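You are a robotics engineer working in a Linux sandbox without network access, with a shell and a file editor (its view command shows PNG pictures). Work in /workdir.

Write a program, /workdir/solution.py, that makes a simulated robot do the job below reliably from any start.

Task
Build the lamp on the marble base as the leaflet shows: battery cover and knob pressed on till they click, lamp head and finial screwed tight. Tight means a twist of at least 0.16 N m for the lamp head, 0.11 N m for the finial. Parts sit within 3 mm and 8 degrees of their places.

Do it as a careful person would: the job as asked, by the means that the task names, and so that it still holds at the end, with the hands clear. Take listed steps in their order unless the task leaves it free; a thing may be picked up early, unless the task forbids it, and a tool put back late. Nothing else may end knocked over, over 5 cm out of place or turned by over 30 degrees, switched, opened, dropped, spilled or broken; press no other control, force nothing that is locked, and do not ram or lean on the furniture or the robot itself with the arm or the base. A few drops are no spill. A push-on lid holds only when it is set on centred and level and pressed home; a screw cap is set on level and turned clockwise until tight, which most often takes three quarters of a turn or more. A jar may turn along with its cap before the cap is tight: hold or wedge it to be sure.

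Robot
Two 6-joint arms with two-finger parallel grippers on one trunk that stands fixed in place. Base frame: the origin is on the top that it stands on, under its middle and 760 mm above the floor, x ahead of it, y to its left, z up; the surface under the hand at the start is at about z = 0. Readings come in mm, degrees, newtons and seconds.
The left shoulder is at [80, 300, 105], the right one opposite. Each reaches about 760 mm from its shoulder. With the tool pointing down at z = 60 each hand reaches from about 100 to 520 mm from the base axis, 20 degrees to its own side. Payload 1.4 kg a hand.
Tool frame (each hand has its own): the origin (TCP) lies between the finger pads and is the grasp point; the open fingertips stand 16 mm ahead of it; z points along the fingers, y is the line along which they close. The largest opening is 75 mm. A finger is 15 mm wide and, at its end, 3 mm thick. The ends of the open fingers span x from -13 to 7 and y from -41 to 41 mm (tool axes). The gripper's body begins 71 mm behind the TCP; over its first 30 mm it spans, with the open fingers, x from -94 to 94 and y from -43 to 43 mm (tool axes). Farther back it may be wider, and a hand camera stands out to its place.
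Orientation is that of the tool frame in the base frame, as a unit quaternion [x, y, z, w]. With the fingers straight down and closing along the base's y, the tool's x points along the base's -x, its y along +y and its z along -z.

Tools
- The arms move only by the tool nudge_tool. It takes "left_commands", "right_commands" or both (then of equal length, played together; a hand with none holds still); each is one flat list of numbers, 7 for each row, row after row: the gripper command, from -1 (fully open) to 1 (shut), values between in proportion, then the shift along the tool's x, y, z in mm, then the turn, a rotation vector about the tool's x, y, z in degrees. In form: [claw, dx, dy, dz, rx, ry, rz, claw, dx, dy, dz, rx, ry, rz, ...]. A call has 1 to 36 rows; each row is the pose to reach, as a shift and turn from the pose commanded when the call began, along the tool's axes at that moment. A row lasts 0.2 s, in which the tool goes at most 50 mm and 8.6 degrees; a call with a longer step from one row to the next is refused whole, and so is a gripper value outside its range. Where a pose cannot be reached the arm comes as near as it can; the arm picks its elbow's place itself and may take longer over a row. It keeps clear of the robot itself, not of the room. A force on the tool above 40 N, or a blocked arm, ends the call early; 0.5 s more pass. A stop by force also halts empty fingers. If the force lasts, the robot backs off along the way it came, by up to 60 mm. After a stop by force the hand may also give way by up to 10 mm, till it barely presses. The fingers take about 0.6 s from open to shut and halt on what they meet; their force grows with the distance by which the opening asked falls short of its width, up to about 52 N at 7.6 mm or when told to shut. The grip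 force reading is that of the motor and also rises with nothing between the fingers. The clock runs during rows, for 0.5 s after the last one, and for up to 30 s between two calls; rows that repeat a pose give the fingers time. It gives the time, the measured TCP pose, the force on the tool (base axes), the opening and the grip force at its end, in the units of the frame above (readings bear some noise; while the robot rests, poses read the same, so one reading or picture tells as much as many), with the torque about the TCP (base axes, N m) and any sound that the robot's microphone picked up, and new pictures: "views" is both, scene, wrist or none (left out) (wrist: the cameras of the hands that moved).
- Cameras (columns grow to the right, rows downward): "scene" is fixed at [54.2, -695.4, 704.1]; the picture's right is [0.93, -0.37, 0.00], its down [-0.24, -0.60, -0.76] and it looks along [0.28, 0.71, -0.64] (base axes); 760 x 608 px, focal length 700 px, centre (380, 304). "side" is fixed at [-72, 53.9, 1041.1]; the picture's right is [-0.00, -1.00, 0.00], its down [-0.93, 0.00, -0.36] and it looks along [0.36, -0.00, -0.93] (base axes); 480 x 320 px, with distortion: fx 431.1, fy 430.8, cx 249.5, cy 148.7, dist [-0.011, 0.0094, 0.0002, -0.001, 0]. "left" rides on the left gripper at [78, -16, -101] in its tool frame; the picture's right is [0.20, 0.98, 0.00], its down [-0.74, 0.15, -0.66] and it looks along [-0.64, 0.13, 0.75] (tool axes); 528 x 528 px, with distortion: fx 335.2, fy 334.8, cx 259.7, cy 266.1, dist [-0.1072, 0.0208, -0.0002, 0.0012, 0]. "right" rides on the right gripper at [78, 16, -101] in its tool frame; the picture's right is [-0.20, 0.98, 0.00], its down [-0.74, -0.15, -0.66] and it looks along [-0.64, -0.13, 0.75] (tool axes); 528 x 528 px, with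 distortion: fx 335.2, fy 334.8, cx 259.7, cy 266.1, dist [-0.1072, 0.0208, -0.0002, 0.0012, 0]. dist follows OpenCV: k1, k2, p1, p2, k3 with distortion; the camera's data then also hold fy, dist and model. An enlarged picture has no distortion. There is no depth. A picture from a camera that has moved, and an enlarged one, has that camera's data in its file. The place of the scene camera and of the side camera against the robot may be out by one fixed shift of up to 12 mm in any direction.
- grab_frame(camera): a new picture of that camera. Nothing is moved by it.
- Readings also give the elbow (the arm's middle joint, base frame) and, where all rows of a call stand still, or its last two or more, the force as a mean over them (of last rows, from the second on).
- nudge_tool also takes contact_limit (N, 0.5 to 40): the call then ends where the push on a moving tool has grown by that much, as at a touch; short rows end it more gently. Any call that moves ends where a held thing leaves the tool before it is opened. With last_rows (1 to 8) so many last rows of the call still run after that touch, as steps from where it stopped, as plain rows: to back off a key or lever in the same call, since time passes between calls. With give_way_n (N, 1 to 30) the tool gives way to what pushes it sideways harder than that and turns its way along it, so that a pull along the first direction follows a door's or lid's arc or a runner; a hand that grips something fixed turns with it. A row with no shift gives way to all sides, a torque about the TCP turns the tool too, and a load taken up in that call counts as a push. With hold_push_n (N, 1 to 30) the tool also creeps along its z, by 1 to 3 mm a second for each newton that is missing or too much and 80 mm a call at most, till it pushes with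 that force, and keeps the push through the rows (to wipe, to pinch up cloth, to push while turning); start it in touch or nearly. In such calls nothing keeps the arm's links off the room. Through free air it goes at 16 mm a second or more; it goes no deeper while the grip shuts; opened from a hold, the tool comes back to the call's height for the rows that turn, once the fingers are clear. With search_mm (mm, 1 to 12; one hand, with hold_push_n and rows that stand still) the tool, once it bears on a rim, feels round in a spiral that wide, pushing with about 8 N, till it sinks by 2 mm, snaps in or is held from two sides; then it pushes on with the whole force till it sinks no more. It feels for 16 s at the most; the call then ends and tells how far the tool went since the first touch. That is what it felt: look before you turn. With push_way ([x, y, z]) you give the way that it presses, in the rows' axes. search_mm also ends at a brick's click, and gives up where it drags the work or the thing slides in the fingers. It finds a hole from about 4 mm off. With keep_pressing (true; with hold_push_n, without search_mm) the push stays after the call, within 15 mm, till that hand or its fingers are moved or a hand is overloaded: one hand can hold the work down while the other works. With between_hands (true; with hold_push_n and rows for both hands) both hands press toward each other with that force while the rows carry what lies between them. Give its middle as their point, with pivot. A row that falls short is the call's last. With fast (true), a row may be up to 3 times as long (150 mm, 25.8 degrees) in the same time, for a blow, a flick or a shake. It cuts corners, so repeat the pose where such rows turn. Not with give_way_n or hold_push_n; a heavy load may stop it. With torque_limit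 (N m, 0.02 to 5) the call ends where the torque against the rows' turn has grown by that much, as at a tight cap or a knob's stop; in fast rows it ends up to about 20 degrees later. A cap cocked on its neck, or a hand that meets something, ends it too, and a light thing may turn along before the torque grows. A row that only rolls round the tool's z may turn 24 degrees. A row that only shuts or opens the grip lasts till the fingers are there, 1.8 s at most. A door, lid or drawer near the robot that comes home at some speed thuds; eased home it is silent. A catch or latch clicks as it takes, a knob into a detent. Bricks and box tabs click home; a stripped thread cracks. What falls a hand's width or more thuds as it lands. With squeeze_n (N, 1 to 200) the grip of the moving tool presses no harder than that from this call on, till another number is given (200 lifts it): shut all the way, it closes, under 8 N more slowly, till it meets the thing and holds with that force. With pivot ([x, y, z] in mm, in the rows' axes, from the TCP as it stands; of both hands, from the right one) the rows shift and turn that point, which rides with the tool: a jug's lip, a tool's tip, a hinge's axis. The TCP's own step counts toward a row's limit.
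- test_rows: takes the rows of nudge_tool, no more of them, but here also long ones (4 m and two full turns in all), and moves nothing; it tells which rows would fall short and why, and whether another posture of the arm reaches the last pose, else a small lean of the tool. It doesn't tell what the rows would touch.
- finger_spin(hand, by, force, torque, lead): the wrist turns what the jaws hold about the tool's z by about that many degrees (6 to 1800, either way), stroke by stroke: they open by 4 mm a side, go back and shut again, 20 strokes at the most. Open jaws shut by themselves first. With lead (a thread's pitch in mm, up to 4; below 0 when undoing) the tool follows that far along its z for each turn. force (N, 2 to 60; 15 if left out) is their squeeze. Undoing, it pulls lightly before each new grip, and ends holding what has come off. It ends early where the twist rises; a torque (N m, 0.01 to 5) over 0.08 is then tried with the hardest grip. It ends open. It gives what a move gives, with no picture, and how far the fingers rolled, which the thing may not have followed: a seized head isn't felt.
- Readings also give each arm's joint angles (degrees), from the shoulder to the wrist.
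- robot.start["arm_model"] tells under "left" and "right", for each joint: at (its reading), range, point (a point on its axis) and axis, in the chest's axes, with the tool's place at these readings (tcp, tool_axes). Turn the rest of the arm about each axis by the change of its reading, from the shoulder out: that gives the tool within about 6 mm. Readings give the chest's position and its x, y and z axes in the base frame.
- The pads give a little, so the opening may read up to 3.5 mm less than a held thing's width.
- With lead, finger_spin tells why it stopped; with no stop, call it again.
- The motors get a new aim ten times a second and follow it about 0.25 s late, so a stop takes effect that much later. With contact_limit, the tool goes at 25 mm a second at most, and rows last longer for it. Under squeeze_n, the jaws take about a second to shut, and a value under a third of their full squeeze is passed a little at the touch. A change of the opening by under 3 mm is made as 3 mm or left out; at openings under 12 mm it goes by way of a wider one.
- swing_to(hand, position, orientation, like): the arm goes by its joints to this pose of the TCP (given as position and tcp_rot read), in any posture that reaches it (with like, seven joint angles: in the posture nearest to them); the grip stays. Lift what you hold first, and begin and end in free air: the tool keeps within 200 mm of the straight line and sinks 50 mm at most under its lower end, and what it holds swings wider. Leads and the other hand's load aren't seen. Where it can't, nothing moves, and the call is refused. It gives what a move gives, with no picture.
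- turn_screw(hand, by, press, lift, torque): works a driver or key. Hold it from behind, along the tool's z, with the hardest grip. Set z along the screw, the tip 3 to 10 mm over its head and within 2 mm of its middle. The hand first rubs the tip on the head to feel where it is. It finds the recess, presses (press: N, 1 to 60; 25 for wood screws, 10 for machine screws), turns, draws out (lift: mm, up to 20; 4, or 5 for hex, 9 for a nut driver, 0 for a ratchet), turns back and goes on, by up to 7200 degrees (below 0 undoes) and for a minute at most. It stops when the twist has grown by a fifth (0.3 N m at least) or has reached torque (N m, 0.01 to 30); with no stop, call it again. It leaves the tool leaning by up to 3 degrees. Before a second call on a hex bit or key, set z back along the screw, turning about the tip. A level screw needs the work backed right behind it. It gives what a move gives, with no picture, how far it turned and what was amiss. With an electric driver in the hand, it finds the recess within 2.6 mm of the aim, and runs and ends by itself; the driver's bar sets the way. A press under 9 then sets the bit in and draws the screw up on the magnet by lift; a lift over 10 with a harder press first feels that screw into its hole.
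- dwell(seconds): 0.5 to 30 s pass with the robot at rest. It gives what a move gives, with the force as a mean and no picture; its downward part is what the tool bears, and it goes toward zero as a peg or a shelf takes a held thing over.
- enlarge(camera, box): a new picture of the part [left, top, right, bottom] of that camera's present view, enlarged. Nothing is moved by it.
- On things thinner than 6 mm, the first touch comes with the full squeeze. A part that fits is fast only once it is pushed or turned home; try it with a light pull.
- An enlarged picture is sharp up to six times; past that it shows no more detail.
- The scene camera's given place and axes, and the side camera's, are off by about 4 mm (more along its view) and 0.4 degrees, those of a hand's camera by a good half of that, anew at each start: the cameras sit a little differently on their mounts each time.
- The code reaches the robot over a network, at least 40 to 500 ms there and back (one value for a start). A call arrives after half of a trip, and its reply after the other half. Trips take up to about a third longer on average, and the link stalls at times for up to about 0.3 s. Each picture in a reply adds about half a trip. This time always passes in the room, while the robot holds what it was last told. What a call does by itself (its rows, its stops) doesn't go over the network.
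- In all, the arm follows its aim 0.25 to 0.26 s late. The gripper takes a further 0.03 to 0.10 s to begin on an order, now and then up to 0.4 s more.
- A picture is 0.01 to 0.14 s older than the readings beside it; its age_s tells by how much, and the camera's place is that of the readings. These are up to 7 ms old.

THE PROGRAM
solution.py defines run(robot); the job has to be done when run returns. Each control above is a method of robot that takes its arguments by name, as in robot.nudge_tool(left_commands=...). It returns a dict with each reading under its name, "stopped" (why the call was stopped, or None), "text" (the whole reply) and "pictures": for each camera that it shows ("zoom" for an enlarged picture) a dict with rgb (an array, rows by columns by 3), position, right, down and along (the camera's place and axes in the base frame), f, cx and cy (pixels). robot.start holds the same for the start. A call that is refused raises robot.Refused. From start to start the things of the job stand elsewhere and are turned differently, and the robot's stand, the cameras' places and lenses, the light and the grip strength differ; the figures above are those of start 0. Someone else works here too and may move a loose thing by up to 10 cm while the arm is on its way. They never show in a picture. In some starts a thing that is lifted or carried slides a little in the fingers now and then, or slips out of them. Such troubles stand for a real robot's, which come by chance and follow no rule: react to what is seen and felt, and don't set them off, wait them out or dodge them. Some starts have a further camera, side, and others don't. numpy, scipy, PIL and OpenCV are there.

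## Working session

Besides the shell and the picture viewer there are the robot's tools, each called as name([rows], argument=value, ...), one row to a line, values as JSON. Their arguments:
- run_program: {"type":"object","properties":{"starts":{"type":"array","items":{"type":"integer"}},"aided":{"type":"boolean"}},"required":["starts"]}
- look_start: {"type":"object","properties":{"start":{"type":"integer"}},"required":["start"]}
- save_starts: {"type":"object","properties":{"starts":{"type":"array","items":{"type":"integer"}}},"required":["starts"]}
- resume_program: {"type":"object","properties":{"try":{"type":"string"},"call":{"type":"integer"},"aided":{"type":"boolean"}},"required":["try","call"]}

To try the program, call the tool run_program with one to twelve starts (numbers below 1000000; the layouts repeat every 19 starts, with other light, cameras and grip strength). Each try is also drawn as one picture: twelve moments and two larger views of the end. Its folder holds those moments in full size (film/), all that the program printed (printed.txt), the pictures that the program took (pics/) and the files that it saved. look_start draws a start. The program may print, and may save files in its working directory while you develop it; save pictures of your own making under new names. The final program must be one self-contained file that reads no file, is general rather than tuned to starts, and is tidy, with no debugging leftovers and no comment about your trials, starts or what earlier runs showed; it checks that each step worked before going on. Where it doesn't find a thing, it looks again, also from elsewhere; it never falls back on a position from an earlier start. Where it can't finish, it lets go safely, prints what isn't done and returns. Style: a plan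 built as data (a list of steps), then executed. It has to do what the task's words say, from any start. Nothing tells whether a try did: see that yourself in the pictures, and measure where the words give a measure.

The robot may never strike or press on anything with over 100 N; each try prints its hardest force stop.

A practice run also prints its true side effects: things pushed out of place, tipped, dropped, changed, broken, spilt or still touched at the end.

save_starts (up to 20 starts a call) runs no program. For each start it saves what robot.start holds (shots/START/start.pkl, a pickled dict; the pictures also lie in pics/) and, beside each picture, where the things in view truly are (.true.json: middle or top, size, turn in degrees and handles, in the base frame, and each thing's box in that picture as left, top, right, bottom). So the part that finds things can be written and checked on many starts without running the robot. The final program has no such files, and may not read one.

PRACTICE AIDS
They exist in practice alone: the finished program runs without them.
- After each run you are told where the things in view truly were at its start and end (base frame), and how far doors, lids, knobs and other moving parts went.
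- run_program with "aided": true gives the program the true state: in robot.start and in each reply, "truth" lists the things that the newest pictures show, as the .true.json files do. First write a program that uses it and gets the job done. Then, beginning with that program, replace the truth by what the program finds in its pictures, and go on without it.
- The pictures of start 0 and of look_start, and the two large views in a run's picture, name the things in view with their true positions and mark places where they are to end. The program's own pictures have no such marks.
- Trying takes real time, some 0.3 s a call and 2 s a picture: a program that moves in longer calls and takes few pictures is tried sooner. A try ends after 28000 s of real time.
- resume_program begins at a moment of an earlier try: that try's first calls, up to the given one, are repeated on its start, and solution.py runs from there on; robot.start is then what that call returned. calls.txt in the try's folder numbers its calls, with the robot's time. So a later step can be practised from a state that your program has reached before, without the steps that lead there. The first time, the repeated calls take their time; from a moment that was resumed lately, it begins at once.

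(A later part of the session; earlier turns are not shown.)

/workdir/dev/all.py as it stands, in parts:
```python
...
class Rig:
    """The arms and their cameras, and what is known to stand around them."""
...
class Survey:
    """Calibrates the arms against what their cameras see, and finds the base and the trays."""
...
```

```bash
cd /workdir/dev && cat src/45_arm* src/50_models* src/55_rig*
```

```text
# ---------------------------------------------------------------- moving an arm

WIDEST = 75.0
STIFFNESS = np.radians([80.0, 80.0, 80.0, 10.0, 10.0, 10.0])
USUAL_LAG = np.array([0.5, 0.55, 1.0, 1.15, 0.75, 0.8])
USUAL_BREAKAWAY = np.array([0.5, 0.6, 1.0, 1.15, 0.75, 0.75])
PULSE_YIELD = 0.55
JOINT_LEVERS = np.array([8.0, 8.0, 7.0, 6.0, 6.0, 5.0])
EACH = np.arange(6)


class Arm:
    """One arm, led by its joints: each is commanded ahead of its goal by what its friction holds back."""

    def __init__(self, robot, side):
        self.robot, self.side = robot, side
        self.chain = Chain(robot.start["arm_model"][side], pose(robot.start["chest position"]))
        self.q = self.chain.at.copy()
        self.slack = np.zeros(6)
        self.opening = self.asked_opening = WIDEST
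        self.command = self.chain.read_pose(self.q)
        self.lag = np.array([USUAL_LAG, USUAL_LAG])
        self.breakaway = np.array([USUAL_BREAKAWAY, USUAL_BREAKAWAY])
        self.rest = np.array([10.0, -35.0, 100.0, 65.0, 90.0, 0.0])
        self.load = None
        self.reply = robot.start
        self.sounds = ""

    def state(self):
        return ArmState(self.chain, self.q, self.slack, self.opening)

    def tool(self):
        return self.chain.true_pose(self.q, self.slack)

    def bodies(self, tool=None, opening=None):
        """The hand with its camera and its load, where it is or at another pose."""
        tool = self.tool() if tool is None else tool
        carried = [(self.load[0], tool @ self.load[1])] if self.load else []
        return hand_bodies(tool, self.opening if opening is None else opening) + [(CAMERA, tool)] + carried

    def take(self, reply):
        q = np.array(reply[f"{self.side}_joint angles"], float)[JOINTS]
        slope, rounding = self.chain.jacobian(q)[:3], reply[f"{self.side}_position"] - self.chain.read_pose(q)[:3, 3]
        q += np.linalg.solve(slope.T @ slope + 8 * np.eye(6), slope.T @ rounding)
        self.slack = np.clip(self.slack + (q - self.q) / np.maximum(self.chain.backlash, 0.01), -1, 1)
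        self.q, self.opening, self.reply = q, reply[f"{self.side}_opening"], reply
        self.sounds += "".join(str(value) for key, value in reply.items() if "sound" in key)

    def rows(self, commands):
        """The rows of a call for these joint commands, and the pose that they end in."""
        rows, last, back = [], self.command, inverse(self.command)
        for target in map(self.chain.read_pose, commands):
            step = inverse(last) @ target
            count = int(max(np.linalg.norm(step[:3, 3]) / 49, np.linalg.norm(turn_of(step)) / 8.4)) + 1
            for k in range(count):
                row = back @ between(last, target, (k + 1) / count)
                rows.append([1 - 2 * self.asked_opening / WIDEST, *row[:3, 3], *turn_of(row)])
            last = target
        return np.ravel(rows).tolist(), last

    def send(self, commands, **options):
        """Plays the joint commands; an early stop is trouble."""
        for first in range(0, len(commands), 30):
            rows, last = self.rows(commands[first:first + 30])
            self.take(self.robot.nudge_tool(**{f"{self.side}_commands": rows}, **options))
            self.command = last
            log('   send', self.side, len(rows) // 7, self.reply['time_s'], self.tool()[:3, 3], 'lag', commands[-1] - self.q, 'F', self.reply[self.side + '_wrist_force'], self.opening, self.reply['stopped'] or '', [(k, v) for k, v in self.reply.items() if 'reach' in k or 'sound' in k] or '')  # DEV
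            if self.reply["stopped"]:
                self.command = self.chain.read_pose(self.q)
                raise Trouble(f"the {self.side} arm was stopped: {self.reply['stopped']}")

    def swing(self, q):
        """Goes to a posture by an absolute order, after which the commanded pose is known exactly."""
        self.command = self.chain.read_pose(q)
        self.take(self.robot.swing_to(
            hand=self.side, position=self.command[:3, 3].tolist(), like=np.insert(q, 2, 0).tolist(),
            orientation=Rotation.from_matrix(self.command[:3, :3]).as_quat().tolist()))

    def course(self, postures, pace):
        """Joint angles row by row along the postures, at most about pace mm apart, eased at both ends."""
        postures = np.array([self.q, *postures])
        along = np.r_[0, np.cumsum(np.linalg.norm(np.diff(postures, axis=0) * JOINT_LEVERS, axis=1) + 1e-6)]
        count = int(along[-1] / pace) + 3
        speeds = np.minimum(np.minimum(np.arange(count) + 0.7, np.arange(count)[::-1] + 0.4), 2.5)
        marks = np.cumsum(speeds) / speeds.sum() * along[-1]
        return np.array([np.interp(marks, along, column) for column in postures.T]).T

    def leads(self, course):
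        """For each row of a course, the way that each joint is moving: -1, 0 or 1."""
        ways, heading, anchor = np.zeros_like(course), np.zeros(6), self.q.copy()
        for joint in EACH:
            begun = 0
            for row, angle in enumerate(course[:, joint]):
                if (angle - anchor[joint]) * heading[joint] >= 0 and heading[joint]:
                    anchor[joint], begun = angle, row + 1
                elif abs(angle - anchor[joint]) > 0.3:
                    heading[joint], anchor[joint] = np.sign(angle - anchor[joint]), angle
                    ways[begun:row, joint], begun = heading[joint], row + 1
                ways[row, joint] = heading[joint]
        return ways

    def follow(self, postures, pace=40.0, extra=0.0, **options):
        """Moves through the postures, and learns from where the joints come to rest."""
        course, before = self.course(postures, pace), self.q
        ways = self.leads(course)
        commands = course + ways * self.lag[(ways > 0).astype(int), EACH] + extra
        self.send([*commands, commands[-1]], **options)
        if not np.any(extra):
            sure = ways[-1] * (course[-1] - course[max(-6, -len(course))]) > 0.6
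            short = np.clip(ways[-1] * (course[-1] - self.q), -0.3, 0.3)
            self.lag[(ways[-1] > 0).astype(int), EACH] += 0.5 * short * sure * (np.abs(self.q - before) > 1)
        log('     follow short', ways[-1] * (course[-1] - self.q), 'ways', ways[-1])  # DEV

    def line(self, target, start=None, q=None):
        """The postures along a straight line of the tool, or None."""
        start, q = (self.tool(), self.q) if start is None else (start, q)
        step = inverse(start) @ target
        count = int(max(np.linalg.norm(step[:3, 3]) / 15, np.linalg.norm(turn_of(step)) / 5)) + 1
        postures = []
        for k in range(count):
            q = self.chain.solve(between(start, target, (k + 1) / count), q)
            if q is None:
                return None
            postures.append(q)
        return postures

    def glide(self, target, pace=25.0, **options):
        """Moves the tool along a straight line."""
        postures = self.line(target)
        if postures is None:
            raise Trouble(f"the {self.side} arm does not reach {target[:3, 3].round()}")
        self.follow(postures, pace, **options)

    def settle(self, target, point=None, within=(0.4, 0.4, 1.0, 1.0, 1.0, 1.5), tries=10):
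        """Taps the joints, in steps finer than their friction allows otherwise, till the tool has the pose.

        The tolerances are those of a point in the tool frame, along and about the base's axes."""
        point = np.zeros(3) if point is None else point
        for _ in range(tries):
            tool = self.tool()
            miss = np.r_[apply(target, point) - apply(tool, point), turn_of(target @ inverse(tool))] / within
            log('     settle miss', miss * within)  # DEV
            if np.abs(miss).max() < 1:
                return True
            self.tap(fewest_steps(self.chain.jacobian(self.q, apply(tool, point)) / np.c_[list(within)], miss))
        return False

    def tap(self, wanted):
        """Moves each joint by about so much, with a short pulse past its friction."""
        ways, before = np.sign(wanted), self.q
        index = (ways > 0).astype(int), EACH
        wanted = np.abs(wanted) + np.abs(ways) * self.chain.backlash * (1 - ways * self.slack)
        small = wanted < 0.6
        pulse = ways * np.where(small, self.breakaway[index] + wanted / PULSE_YIELD, self.lag[index] + wanted + 0.15)
        rest = ways * np.where(small, wanted, self.lag[index] + wanted)
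        self.send([before + pulse, before + pulse, before + rest, before + rest])
        gone = ways * (self.q - before)
        learnt = np.where(gone < 0.03, 0.1 + 0.5 * wanted, np.clip(0.6 * (wanted - gone) / PULSE_YIELD, -0.3, 0.3))
        self.breakaway[index] += learnt * small * np.abs(ways)
        log('     tap', wanted * ways, 'gone', self.q - before)  # DEV

    def set_opening(self, opening, **options):
        """Works the fingers and leaves the arm as it is."""
        self.asked_opening = float(np.clip(opening, 0, WIDEST))
        self.send([self.q] * 3, **options)

    def pushing(self, force, point):
        """The joint commands, beyond the readings, with which a point of the tool pushes with this force."""
        return self.chain.jacobian(self.q, point)[:3].T @ force / np.radians(1000) / STIFFNESS


def fewest_steps(slope, miss):
    """Joint steps that take most of the miss away, with as few and as sure-footed joints as will do."""
    scatter = 0.07 * np.linalg.norm(slope, axis=0)
    best, steps = np.inf, np.zeros(6)
    for count in range(1, 7):
        for joints in map(list, itertools.combinations(EACH, count)):
            part = slope[:, joints]
            step = np.linalg.solve(part.T @ part + np.diag((scatter[joints] * 3) ** 2), part.T @ miss)
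            left = ((miss - part @ step) ** 2).sum() + (scatter[joints] ** 2 * (1 + 9 * step ** 2) + 0.02).sum()
            if left < best:
                best, steps = left, np.zeros(6)
                steps[joints] = step
    return steps


# ---------------------------------------------------------------- the things on the table

SLAB_TOP, ROD_TOP, WELL, STEM = 30.0, 170.0, (0.0, -52.0), (0.0, 52.0)
BASE = Solid([box(110, 150, 0, SLAB_TOP),
              lathe([(4, SLAB_TOP), (4, ROD_TOP - 2), (2, ROD_TOP)], 24),
              lathe([(3, SLAB_TOP), (3, SLAB_TOP + 8), (2.5, SLAB_TOP + 8.5)], 16, STEM)],
             [(oblong(53.5, 21.5, SLAB_TOP, WELL), UP)])
TRAY_FLOOR = 5.0
TRAY = Solid([box(330, 6, 0, 11, (0, sign * 117)) for sign in (1, -1)]
             + [box(6, 240, 0, 11, (sign * 162, 0)) for sign in (1, -1)] + [box(329, 239, 0, TRAY_FLOOR)],
             [(oblong(318, 228, TRAY_FLOOR), UP)], spacing=4)
TRAY_BESIDE_BASE = {"left": (-40.0, 230.0), "right": (-30.0, -235.0)}

# Room that the hands keep out of: behind the base, where the leaflet leans, and past the trays.
BEHIND_BASE = Solid([np.array([[x, y, z] for x, z in ((132, 0), (400, 0), (400, 290), (305, 290)) for y in (-225, 225)])],
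                    spacing=15)
PAST_TRAY = {"left": Solid([box(400, 200, 0, 270, (260, 265)), box(400, 200, 0, 230, (-100, 335))], spacing=15),
             "right": Solid([box(700, 200, 0, 100, (0, -360))], spacing=15)}
UNSEEN_PARTS = Solid([box(470, 380, 0, 95)], spacing=15)
MAST = Solid([lathe([(65, 0), (65, 60)], 12), box(120, 70, 0, 500, (-30, 0))], spacing=15)
ARM_FOOT = Solid([lathe([(62, 0), (62, 150)], 12)], spacing=10)


# ---------------------------------------------------------------- both arms among the things

SIDES = {"left": 1, "right": -1}
RAISINGS = [(0, 10, -10), (10, 0, -10), (12, 10, -10), (25, 0, -10), (25, 10, 0), (40, -10, 0), (40, 10, 0), (10, 25, 0)]


class Rig:
    """The arms and their cameras, and what is known to stand around them."""

    def __init__(self, robot):
        self.robot = robot
        self.arms = {side: Arm(robot, side) for side in SIDES}
        self.lenses = {side: self.view(arm, robot.start["pictures"][side]) for side, arm in self.arms.items()}
        self.things = {"mast": (MAST, np.eye(4))}
        for side, arm in self.arms.items():
            self.things[f"{side} foot"] = ARM_FOOT, pose([*arm.chain.points[0, :2], 0])

    def other(self, arm):
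        return self.arms["left" if arm.side == "right" else "right"]

    def view(self, arm, picture):
        keep(arm, picture, self)  # DEV
        return View(picture, arm.state(), [each.state() for each in self.arms.values()])

    def foresee(self, arm, q):
        """The view that an arm's camera would have at these joint angles, without a picture of its own."""
        view = copy.copy(self.lenses[arm.side])
        view.state = ArmState(arm.chain, q, arm.slack, arm.opening)
        view.states = [view.state, self.other(arm).state()]
        view.place()
        return view

    def look(self, arm):
        return self.view(arm, self.robot.grab_frame(camera=arm.side)["pictures"][arm.side])

    def look_closely(self, arm, point, width):
        """An enlarged view that is so many mm wide around a point."""
        lens = self.foresee(arm, arm.q)
        plane = (lens.project(point) - lens.centre) / lens.focal
        middle = lens.centre + lens.focal * plane / (1 + 0.1 * min(plane @ plane, 1))
        limit = lens.rgb.shape[0]
        half = np.clip(width / 2 * lens.focal[0] / np.linalg.norm(point - lens.eye), limit / 12, limit / 2)
        corner = np.clip(middle - half, 0, limit - 2 * half)
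        reply = self.robot.enlarge(camera=arm.side, box=[int(value) for value in (*corner, *(corner + 2 * half))])
        return self.view(arm, reply["pictures"]["zoom"])

    def obstacles(self, arm, without=()):
        return [thing for name, thing in self.things.items() if name not in without] + self.other(arm).bodies()

    def gap(self, arm, tool, without=(), opening=None, enough=30.0):
        """How near the hand, with its load, comes to anything at this pose."""
        bodies = arm.bodies(tool, opening)
        lowest = min(apply(frame, solid.corners)[:, 2].min() for solid, frame in bodies)
        return clearance(bodies, self.obstacles(arm, without), min(enough, lowest))

    def route(self, arm, goal, margin=22.0):
        """The shortest of some plain ways to a posture that keeps clear of everything, as postures."""
        def gap(q):
            return self.gap(arm, arm.chain.true_pose(q), enough=margin)

        def length(first, second):
            return np.linalg.norm((nodes[first] - nodes[second]) * JOINT_LEVERS)

        @functools.cache
        def free(first, second):
            count = int(length(first, second) / 18) + 2
            for k in sorted(range(1, count + 1), key=lambda k: abs(k - count / 2)):
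                q = nodes[first] + (nodes[second] - nodes[first]) * k / count
                needed = min(margin, *(end_gap - 1.5 + 0.1 * np.linalg.norm((q - end) * JOINT_LEVERS) for end, end_gap in ends))
                if gap(q) < needed:
                    return False
            return True

        ends = [(arm.q, gap(arm.q)), (goal, gap(goal))]
        raised = [[end - [0, back, up, tip, 0, 0] for back, up, tip in RAISINGS
                   if arm.chain.room(end - [0, back, up, tip, 0, 0]) > 0] for end, _ in ends]
        nodes = [arm.q, goal, *raised[0], *raised[1], arm.rest]
        near_start, near_goal, rest = range(2, 2 + len(raised[0])), range(2 + len(raised[0]), len(nodes) - 1), len(nodes) - 1
        ways = [[node for node in (0, first, middle, last, 1) if node is not None]
                for first in (None, *near_start) for middle in (None, rest) for last in (None, *near_goal)]
        for path in sorted(ways, key=lambda path: sum(map(length, path, path[1:])) + 20 * len(path)):
            if all(map(free, path, path[1:])):
                return [nodes[node] for node in path[1:]]
        raise Trouble(f"the {arm.side} arm finds no free way")

    def go(self, arm, goal):
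        """Moves an arm to a posture, clear of everything."""
        arm.follow(self.route(arm, goal), 28.0 if arm.load else 40.0)
```

```bash
cd /workdir/dev && cat src/60_survey* e1.py load.py data.py build.py
```

```text
# ---------------------------------------------------------------- the survey

# Poses of the left hand (the right one's are their mirror images) that are above anything in the middle of the table:
# place, heading, tilt and roll.
FIRST_LOOKS = [((270, 220, 220), -35, 25, 0), ((310, 250, 235), -50, 40, 15), ((330, 210, 250), -70, 45, 0),
               ((250, 250, 265), -30, 55, -20), ((280, 130, 240), -40, 30, -25), ((230, 150, 230), -12, 38, 15)]


class Survey:
    """Calibrates the arms against what their cameras see, and finds the base and the trays."""

    def __init__(self, rig):
        self.rig, self.views = rig, []
        self.chains = [arm.chain for arm in rig.arms.values()]
        self.errors = np.zeros(2 * len(ERROR_SPREADS))
        self.random = np.random.default_rng(0)

    def first_looks(self):
        for arm in self.rig.arms.values():
            arm.glide(turned(shifted(arm.tool(), [-15, 0, 55]), [0, -14, 0], arm.tool()[:3, 3]))
            arm.follow([arm.rest])
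            arm.swing(arm.rest - [0, 2, 0, 0, 0, 0])
        for side, sign in SIDES.items():
            arm = self.rig.arms[side]
            for place, heading, tilt, roll in FIRST_LOOKS:
                axes = hand_axes(sign * heading, tilt) @ turn([0, 0, sign * roll])
                arm.follow([arm.chain.solve(pose(np.multiply(place, [1, sign, 1]), axes))])
                self.views.append(self.rig.look(arm))
            arm.follow([arm.rest])

    def match_features(self):
        """Calibrates on the features that the views share, and returns those with their places."""
        rows = track_features(self.views)

        def misses(values):
            set_errors(self.chains, self.views, values)
            return ray_misses(self.views, rows)[0].ravel()

        self.errors = refine(misses, np.tile(ERROR_SPREADS, 2), [30, 15, 8, 4, 2, 1, 1], self.errors, 0.1)
        miss, points = ray_misses(self.views, rows)
        good = np.linalg.norm(miss, axis=1) < 2
        good &= np.bincount(rows[:, 1].astype(int), good)[rows[:, 1].astype(int)] >= 3
        log('features', len(rows), good.sum(), np.median(np.linalg.norm(miss, axis=1)), '\n', self.errors.reshape(2, -1))  # DEV
        return rows[good], points[good]

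    def find_base(self, points):
        """Finds the base by its veins, which are thick with features, and then by its edges."""
        low = points[np.abs(points[:, 2] - SLAB_TOP) < 16]
        if len(low) < 20:
            raise Trouble("the marble base is not in sight")
        around = np.linalg.norm(low[:, None, :2] - low[:, :2], axis=2) < 80
        veins = low[around[around.sum(1).argmax()]]
        middle = np.r_[np.percentile(veins[:, :2], [5, 95], axis=0).mean(0), np.median(veins[:, 2]) - SLAB_TOP]
        found = [search(self.views, BASE, standing(middle + [x, y, 0], yaw), [12, 12, 0, 0, 0, 5], 4)
                 for x in (0, 20) for y in (-15, 15) for yaw in (-8, 0, 8)]
        frame = max(found, key=lambda frame: support(self.views, BASE, frame, 4))
        frame = search(self.views, BASE, frame, [6, 6, 4, 0, 0, 3], 2)
        log('base', middle, len(veins), frame[:3, 3], turn_of(frame), support(self.views, BASE, frame, 2))  # DEV
        self.rig.things["base"] = BASE, frame

    def find_trays(self):
        base = self.rig.things["base"][1]
        for side, (x, y) in TRAY_BESIDE_BASE.items():
            found = [search(self.views, TRAY, base @ pose([x + dx, y + dy, 0]), [15, 15, 0, 0, 0, 3], 5)
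                     for dx in (-25, 0, 25) for dy in (-12, 12)]
            frame = max(found, key=lambda frame: support(self.views, TRAY, frame, 5))
            frame = search(self.views, TRAY, frame, [8, 8, 0, 0, 0, 2], 1.5)
            log('tray', side, frame[:3, 3], turn_of(frame), (inverse(base) @ frame)[:3, 3], support(self.views, TRAY, frame, 2))  # DEV
            self.rig.things[f"{side} tray"] = TRAY, frame

    def level(self, rows, reaches):
        """Calibrates on the features and on the edges of the base and the trays, which stand level on the table."""
        names = [name for name in ("base", "left tray", "right tray") if name in self.rig.things]
        for reach in reaches:
            solids, frames = zip(*(self.rig.things[name] for name in names))
            edges = [[each.seek(reach) for each in outlines(self.views, *thing)] for thing in zip(solids, frames)]
            starts = [standing([*frame[:2, 3], 0], heading_of(frame[:3, 0])) for frame in frames]

            def misses(values):
                set_errors(self.chains, self.views, values[:len(self.errors)])
                result = [ray_misses(self.views, rows)[0].ravel()]
                for k, (x, y, yaw) in enumerate(values[len(self.errors):].reshape(-1, 3)):
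                    self.rig.things[names[k]] = solids[k], moved(starts[k], np.array([x, y, 0, 0, 0, yaw]))
                    result += [each.misses(self.rig.things[names[k]][1]) for each in edges[k]]
                return np.concatenate(result)

            worth = 0.1 * np.concatenate([np.ones(3 * len(rows))] + [0.2 * each.strength for own in edges for each in own])
            values = refine(misses, np.r_[np.tile(ERROR_SPREADS, 2), np.tile([20, 20, 3], len(names))],
                            [2 * reach, reach, reach / 3], np.r_[self.errors, np.zeros(3 * len(names))], worth)
            self.errors = self.rig.errors = values[:len(self.errors)]
        m = misses(values); log('level', np.median(np.abs(m[:3 * len(rows)])), np.median(np.abs(m[3 * len(rows):][worth[3 * len(rows):] > .01])), [(self.rig.things[n][1][:2, 3], heading_of(self.rig.things[n][1][:3, 0])) for n in names], '\n', self.errors.reshape(2, -1))  # DEV

    def fence(self):
        things = self.rig.things
        things["behind base"] = BEHIND_BASE, things["base"][1]
        for side in SIDES:
            things[f"past {side} tray"] = PAST_TRAY[side], things[f"{side} tray"][1]

    def ground(self, side):
        """Points all over a tray and the table beside it."""
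        grid = np.array([[x, y, 12.0] for x in range(-210, 211, 21) for y in range(-180, 181, 20)])
        return apply(self.rig.things[f"{side} tray"][1], grid)

    def look_over(self, arm, points, count, earlier=()):
        """Takes views that, from different sides, show the points that earlier views show least."""
        foot, blinds = arm.chain.points[0], [self.rig.things[name] for name in ("base", f"{arm.side} foot")]

        def quality(view):
            rays = view.eye - points
            distance = np.linalg.norm(rays, axis=1)
            steep = np.clip(rays[:, 2] / distance / 0.75, 0, 1) ** 2
            return view.sees(points, blinds, 6) * steep * np.minimum(300 / distance, 1) ** 2

        choices = []
        for _ in range(3000):
            bearing, radius, z, tilt, askew, roll = self.random.uniform([-85, 170, 125, -5, -75, -12], [85, 460, 250, 30, 75, 12])
            tool = pose(foot * [1, 1, 0] + radius * way(bearing) + z * UP, hand_axes(bearing + askew, tilt) @ turn([0, 0, roll]))
            if self.rig.gap(arm, tool, enough=25) >= 25 and (q := arm.chain.solve(tool)) is not None and arm.chain.room(q) > 2:
                choices.append((q, quality(self.rig.foresee(arm, q))))
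                if len(choices) == 150:
                    break
        covered, chosen = sum(map(quality, earlier), np.zeros(len(points))), []
        for _ in range(min(count, len(choices))):
            q, seen = choices.pop(int(np.argmax([seen @ 0.35 ** covered for _, seen in choices])))
            covered += seen
            chosen.append(q)
        log('cover', arm.side, np.percentile(covered, [2, 10, 25, 50]))  # DEV
        views = []
        while chosen:
            self.rig.go(arm, chosen.pop(int(np.argmin([np.linalg.norm((q - arm.q) * JOINT_LEVERS) for q in chosen]))))
            views.append(self.rig.look(arm))
        return views

    def run(self):
        things = self.rig.things
        self.first_looks()
        rows, points = self.match_features()
        self.find_base(points)
        self.level(rows, [4, 2.5])
        self.find_trays()
        self.fence()
        for side, arm in self.rig.arms.items():
            things["unseen"] = UNSEEN_PARTS, things[f"{side} tray"][1]
            self.views += self.look_over(arm, self.ground(side), 9, self.views)
            self.rig.go(arm, arm.rest)
        del things["unseen"]
        rows = self.match_features()[0]
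        self.level(rows, [3, 2, 1.5])
TRUTH = {}
def note(reply):
    for t in reply.get('truth') or []: TRUTH[(t['name'],) + tuple(t['centre'])] = t
class Spy:
    def __init__(s, r): s.r = r; s.start = r.start; s.Refused = r.Refused; note(r.start); pickle.dump({k: v for k, v in r.start.items()}, open('start.pkl', 'wb'))
    def __getattr__(s, n):
        def f(**k):
            reply = getattr(s.r, n)(**k); note(reply); return reply
        return f
def run(robot):
    t0 = time.time()
    rig = Rig(Spy(robot)); s = Survey(rig)
    try:
        s.run()
    finally:
        pickle.dump(dict(truth=list(TRUTH.values()), errors=s.errors, things={n: f for n, (_, f) in rig.things.items()}), open('survey.pkl', 'wb'))
    print('survey', time.time() - t0, time.process_time())
    R = np.random.default_rng(1)
    parts = [t for t in TRUTH.values() if max(t['size']) < 90 or t['name'] == 'lampshade']
    for k, t in enumerate(parts):
        r = max(t['size'][:2]) / 2 if t['name'] != 'lamp head' else 45
        rig.things[k] = Solid([lathe([(r, 0), (r, t['foot_top_z'][1])], 12)], spacing=5), pose([*t['centre'][:2], 0])
    base = rig.things['base'][1]
    extra = [dict(name='lamp base', centre=apply(base, p), size=[w] * 3) for p, w in (([0, -52, 30], 60), ([0, 52, 34], 20), ([0, 0, 160], 25))]
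    for t in sorted(parts + extra, key=lambda t: (t['centre'][1] > base[1, 3], t['centre'][0])):
        c = np.array(t['centre'], float); arm = rig.arms['left' if c[1] > base[1, 3] + 1 else 'right']
        if np.abs(rig.other(arm).q - arm.rest).max() > 5: rig.go(rig.other(arm), arm.rest)
        foot = arm.chain.points[0]; bearing = heading_of(c - foot); w = max(t['size'])
        for lo, hi in ((-5, 15), (35, 55), (35, 55)):
            for _ in range(300):
                ax = hand_axes(bearing + R.uniform(-60, 60), R.uniform(lo, hi)); d = R.uniform(60, 130) + w / 2
                tool = pose(c - ax @ [R.uniform(0, 25), 0, d], ax)
                if rig.gap(arm, tool, enough=18) >= 18 and (q := arm.chain.solve(tool)) is not None and arm.chain.room(q) > 2: break
            else: continue
            try: rig.go(arm, q)
            except Trouble as e: log(e); continue
            if lo == -5: arm.settle(tool)
            log('CLOSE', t['name'], c, len(KEPT)); rig.look_closely(arm, c, 1.5 * w + 14)
    print('wall', time.time() - t0)
import glob,pickle,sys,time
src=''.join(open(f).read() for f in sorted(glob.glob('/workdir/dev/src/*.py')))
open('/workdir/dev/all.py','w').write(src)
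sys.path.insert(0,'/workdir/dev')
from all import *
from mont import mont
np.set_printoptions(precision=2,suppress=True,linewidth=200)
def draw(view,items,scale=1,others=(),img=None):
    im=cv2.resize(view.rgb[...,::-1],None,fx=scale,fy=scale,interpolation=cv2.INTER_CUBIC) if img is None else img
    for solid,frame,col in items:
        P=apply(frame,solid.outline(apply(inverse(frame),view.eye))[0])
        ok=((P-view.eye)@view.pose[:3,2]>15) if others is None else view.sees(P,others,own=solid)
        for u in view.project(P[ok]):
            if np.abs(u).max()<3000: cv2.circle(im,tuple(((u+.5)*scale*16-8).astype(int)),8,col,-1,cv2.LINE_AA,4)
    return im
from load import *
import all as A
A.log=lambda *a:None
def loadrun(run,calib=True):
    run='/workdir/runs/'+run
    start=pickle.load(open(run+'/start.pkl','rb'))
    try:sv=pickle.load(open(run+'/survey.pkl','rb'))
    except Exception: sv=None
    ch={h:Chain(start['arm_model'][h],pose(start['chest position'])) for h in('left','right')};V=[]
    with open(run+'/views.pkl','rb') as f:
        while True:
            try:d=pickle.load(f)
            except EOFError:break
            if run.split('/')[-1][:3]=='009':d['states']={h:(q,sl/np.maximum([.135,0,0,0,.09,.07],1e-9),o) for h,(q,sl,o) in d['states'].items()}
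            st={h:ArmState(ch[h],*d['states'][h]) for h in ch};p={**d['picture'],'rgb':cv2.imdecode(d['picture']['rgb'],1)}
            v=View(p,st[d['side']],list(st.values()));v.side=d['side'];v.truth=d['truth'];v.picture=p;V.append(v)
            if d['errors'] is not None: err=d['errors']
    if run.split('/')[-1][:3]=='009':
        import os;f='/workdir/dev/'+run.split('/')[-1]+'.new'
        if os.path.exists(f):sv['errors'],sv['things']=pickle.load(open(f,'rb'))
        else:sv['errors']=np.c_[sv['errors'].reshape(2,-1)[:,:18],np.zeros((2,6))].ravel()
    if calib:set_errors(list(ch.values()),V,sv['errors'] if sv else err)
    return start,sv,ch,V
def crop(v,c,w,items,size=400,others=None):
    u=v.project(np.array(c,float));h=w/2*v.focal[0]/np.linalg.norm(c-v.eye);s=size/2/h
    M=np.array([[s,0,size/2-s*u[0]],[0,s,size/2-s*u[1]]]);im=cv2.warpAffine(np.ascontiguousarray(v.rgb[...,::-1]),M,(size,size),flags=cv2.INTER_CUBIC)
    for solid,frame,col in items:
        P=apply(frame,solid.outline(apply(inverse(frame),v.eye))[0])
        if others is not None:P=P[v.sees(P,others,own=solid)]
        for p in v.project(P)@M[:,:2].T+M[:,2]:
            if np.abs(p).max()<3000:cv2.circle(im,tuple((p*16).astype(int)),12,col,-1,cv2.LINE_AA,4)
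    return im
G=(0,255,0)
import glob,sys,re
"""python3 dev/build.py [final | exp.py]"""
src=''.join(open(f).read() for f in sorted(glob.glob('/workdir/dev/src/*.py')))
arg=sys.argv[1] if len(sys.argv)>1 else ''
if arg=='final':
    src=''.join(l for l in src.splitlines(True) if not l.rstrip().endswith('# DEV'))
elif arg: src+='\n\n'+open('/workdir/dev/'+arg).read()
compile(src,'solution.py','exec');open('/workdir/solution.py','w').write(src);print(len(src.splitlines()),'lines')
```

View /workdir/start0/pics/000_scene.png

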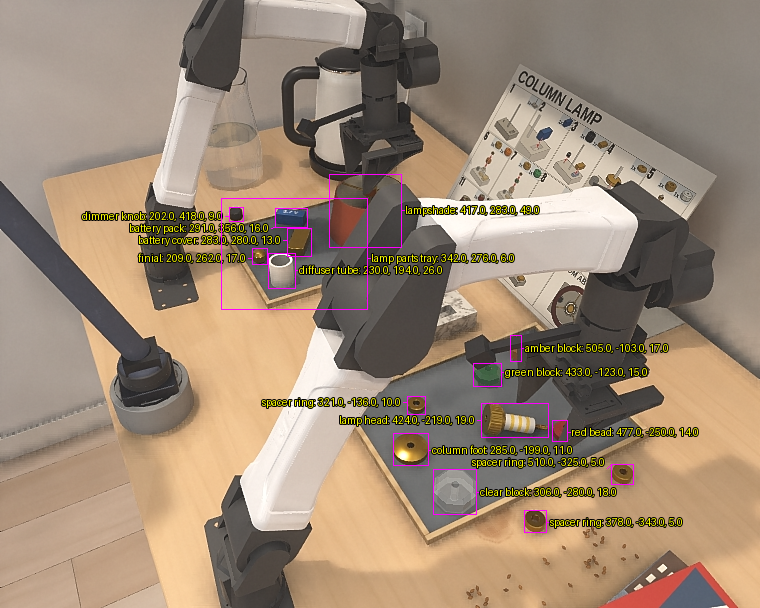

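View /workdir/start0/pics/000_side.png

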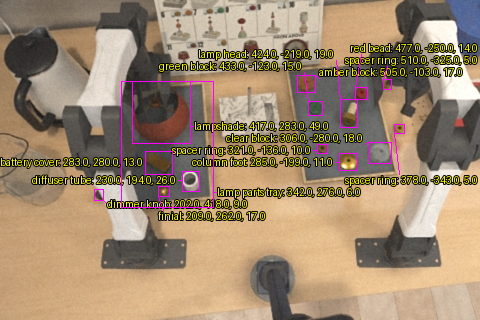

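```bash
cd /workdir && cat dev/pfit2.py dev/mont.py; ls runs shots; ls runs/009_start0; ls shots/0 shots/0/pics; python3 -c "
import json
for t in json.load(open('shots/0/pics/000_scene.true.json')): print(t)" | cut -c1-400
```

```text
from data import *
from scipy.spatial import cKDTree
def pfit2(make,p0,spreads,views,reaches,chosen=None):
    p0=np.array(p0,float);sp=np.array(spreads,float);free=sp>0;n=free.sum();x=np.zeros(n);shift=np.zeros((len(views),2))
    def P(x):
        p=p0.copy();p[free]+=x;return p
    for reach in reaches:
        S,F=make(P(x));O=[(i,Outline(v,S,F,(),chosen)) for i,v in enumerate(views)];O=[(i,o.seek(reach)) for i,o in O if len(o)>5];W=np.concatenate([o.strength for i,o in O]);lv=max(reach/5,.08)
        def miss(x):
            S2,F2=make(P(x));out=[];tree=cKDTree(apply(F2,S2.points))
            for i,o in O:
                d,k=tree.query(apply(F,o.points));out.append((((o.view.project(apply(F2,S2.points[k]))-o.pixels)*o.normals).sum(1)-o.found)*o.pixel_size)
            return np.concatenate(out)
        now=miss(x);J=np.array([(miss(x+.02*e)-now)/.02 for e in np.eye(n)]).T;J[np.abs(J)>4]=0
        K=np.zeros((len(now),2*len(views)));a=0
        for i,o in O:K[a:a+len(o),2*i:2*i+2]=o.normals;a+=len(o)
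        J=np.c_[J,K];pr=np.r_[sp[free],np.full(K.shape[1],.05)];x0=np.r_[x,shift.ravel()];dx=np.zeros(len(pr))
        for k in range(4):
            r=now+J@dx;w=W/(lv**2+r**2);dx-=np.linalg.solve(J.T@(w[:,None]*J)+np.diag(1/pr**2),J.T@(w*r)+(x0+dx)/pr**2)
        x+=dx[:n];shift+=dx[n:].reshape(-1,2)
        for i,o in O:o.view.centre=o.view.centre+dx[n:].reshape(-1,2)[i]/np.median(o.pixel_size)
    print('   n',len(now),'med',np.median(np.abs(now)).round(3),'pose',P(x)[:6],'dims',P(x)[6:],'shift',np.abs(shift).max().round(2))
    return P(x)
def hole(r,z,sides=32):return [(circle(r,z,sides),UP)]
def octa(h,p):
    R,r,c,rh=p;return Solid([lathe([(r,0),(R,c),(R,h-c),(r,h)],8)],hole(rh,h,8),1)
M={'column foot':(lambda p:Solid([lathe([(p[0],0),(p[0],p[1]),(17,p[2]),(11,p[3]),(5,p[4])])],hole(p[5],p[4]),1),[22,7,9.5,11.2,12,4.8]),
 'spacer ring':(lambda p:Solid([lathe([(p[0]-p[1],0),(p[0],p[1]),(p[0],p[2]-p[1]),(p[0]-p[1],p[2])])],hole(p[3],p[2]),1),[12,1.2,10,4.8]),
 'red bead':(lambda p:Solid([lathe([(p[1],0),(p[0],p[2]),(p[0],p[4]-p[2]),(p[1],p[4])])],hole(p[3],p[4]),1),[16,10,5,4.8,18]),
 'clear block':(lambda p:octa(26,p),[26,19,6,5]),'amber block':(lambda p:octa(24,p),[23,16,6,5]),'green block':(lambda p:octa(20,p),[19,12,5,5]),
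 'dimmer knob':(lambda p:Solid([lathe([(p[0],0),(p[0],p[1]),(p[2],p[3])])],(),1),[12,15.5,10.5,17]),
 'diffuser tube':(lambda p:Solid([lathe([(p[0],0),(p[0],p[1])])],hole(p[2],p[1]),1),[19,42,15]),
 'battery cover':(lambda p:Solid([box(p[0],p[1],0,p[2])],(),1),[29,61,16]),'battery pack':(lambda p:Solid([box(p[0],p[1],0,p[2])],(),1),[20,52,22]),
 'lampshade':(lambda p:Solid([lathe([(p[0],0),(p[1],p[2])],64),lathe([(p[3],p[4]),(p[3],p[5])])],hole(p[6],p[5])+hole(p[7],p[2],64),1.5),[75,58,78,11,76,87,3.8,56]),
 'lamp head':(lambda p:Solid([lathe([(p[0],0),(p[0],p[1])]),lathe([(p[2],p[1]),(p[2],p[3])]),lathe([(p[4],p[3]),(p[4],p[5])]),lathe([(p[6],p[5]),(p[6],p[7])],24)],[(circle(p[8],0,32),-UP)],1),[20,16,14,22,10.5,62,3,82,4.5])}
if __name__=='__main__':
    import re
    ims=[]
    for run in sys.argv[1:2]:
        start,sv,ch,V=loadrun(run);C={}
        for l in open(f'../runs/{run}/log.txt'):
            if m:=re.match(r'CLOSE (.*) \[(.*)\] (\d+)',l):C.setdefault((m[1],m[2]),[]).append(int(m[3]))
        for (name,c),idx in C.items():
            if name not in M:continue
            t=[t for t in sv['truth'] if t['name']==name and np.allclose(t['centre'],np.array(c.split(),float))][0];f,p0=M[name];vs=[V[i] for i in idx]
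            if t['tilt']>0 and name!='lamp head':continue
            if name=='lamp head':
                ax=turn([0,0,t['yaw']])@turn([0,t['tilt'],0]);F=pose(t['centre']-41*ax[:,2],ax)
            else:F=standing([*t['centre'][:2],t['foot_top_z'][0]],t['yaw'])
            S=f(p0);sym='block' in name or 'batt' in name
            near=[v for v in V[2:32] if v.sees(F[None,:3,3],margin=20)[0]]
            if 'block' in name:F=max([search(near,S,moved(F,np.r_[x,y,0,0,0,a]),[5,5,0,0,0,0],1.5) for x in(0,8) for y in(-6,0) for a in(0,22.5)],key=lambda F:support(near,S,F,1.5))
            else:F=max([search(near,S,shifted(F,[x,y,0]),[5,5,0,0,0,0],1.5) for x in(0,8) for y in(-6,0)],key=lambda F:support(near,S,F,1.5))
            F=search(vs,S,F,[3,3,2,0,0,4*sym],.7);print(name,t['centre'],t['yaw'],F[:3,3],heading_of(F[:3,0]))
            h=name=='lamp head'
            p=pfit2(lambda p:(f(p[6:]),moved(F,p[:6])),[0]*6+p0,[3,3,3,0,2*h,3*(sym or h)]+[1]*len(p0),vs,[2,1.5,1,1,.7,.5,.5])
            ims+=[draw(v,[(f(p[6:]),moved(F,p[:6]),G)]) for v in vs[:2]]
    mont(ims,7,'m.png',.6)
import sys, cv2, numpy as np
def mont(files, cols, out, scale=1.0, labels=None):
    ims=[cv2.imread(f) if isinstance(f,str) else f for f in files]
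    ims=[cv2.resize(i,None,fx=scale,fy=scale,interpolation=cv2.INTER_AREA if scale<1 else cv2.INTER_CUBIC) for i in ims]
    h=max(i.shape[0] for i in ims); w=max(i.shape[1] for i in ims)
    rows=(len(ims)+cols-1)//cols
    M=np.zeros((rows*h,cols*w,3),np.uint8)
    for k,i in enumerate(ims):
        r,c=divmod(k,cols); M[r*h:r*h+i.shape[0],c*w:c*w+i.shape[1]]=i
        if labels: cv2.putText(M,str(labels[k]),(c*w+4,r*h+18),0,0.55,(0,0,0),3); cv2.putText(M,str(labels[k]),(c*w+4,r*h+18),0,0.55,(0,255,255),1)
    cv2.imwrite(out,M)
if __name__=='__main__':
    import os
    out=sys.argv[1]; cols=int(sys.argv[2]); sc=float(sys.argv[3]); fs=sys.argv[4:]
    mont(fs,cols,out,sc,[os.path.basename(f) for f in fs])
runs:
002_start5
003_start5
004_start5
005_start5
006_start0
006_start5
007_start5
008_start5
009_start0
009_start13
009_start2

shots:
0
1
10
11
12
13
14
15
16
17
18
2
3
4
5
6
7
8
9
calls.txt
film
film.png
log.txt
pics
printed.txt
solution.py
start.pkl
survey.pkl
views.pkl
shots/0:
pics
start.pkl

shots/0/pics:
000_left.json
000_left.png
000_left.true.json
000_right.json
000_right.png
000_right.true.json
000_scene.json
000_scene.png
000_scene.true.json
000_side.json
000_side.png
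000_side.true.json
time_s
things
```

```bash
cd /workdir/dev && cat > e2.py <<'EOF'
TRUTH = {}
def note(reply):
    for t in reply.get('truth') or []: TRUTH[(t['name'],) + tuple(t.get('centre', t.get('top', ())))] = t
class Spy:
    def __init__(s, r): s.r = r; s.start = r.start; s.Refused = r.Refused; note(r.start); pickle.dump({k: v for k, v in r.start.items()}, open('start.pkl', 'wb'))
    def __getattr__(s, n):
        def f(**k):
            reply = getattr(s.r, n)(**k); note(reply); return reply
        return f
def run(robot):
    t0 = time.time()
    rig = Rig(Spy(robot)); s = Survey(rig)
    try:
        s.run()
    finally:
        pickle.dump(dict(truth=list(TRUTH.values()), errors=s.errors, things={n: f for n, (_, f) in rig.things.items()}), open('survey.pkl', 'wb'))
    print('survey', round(time.time() - t0), round(time.process_time()))
EOF
python3 build.py e2.py; cat ../runs/009_start0/calls.txt | head -8 | cut -c1-200; df -h /workdir | tail -1; du -sh ../runs/009_start0
```

```text
1016 lines
1 3.0 s nudge_tool
2 6.1 s nudge_tool
3 7.1 s swing_to
4 10.0 s nudge_tool
5 13.4 s nudge_tool
6 14.4 s swing_to
7 16.8 s nudge_tool
8 17.0 s grab_frame
/dev/vda        252G  1.8G   80G   3% /
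60M	../runs/009_start0
```

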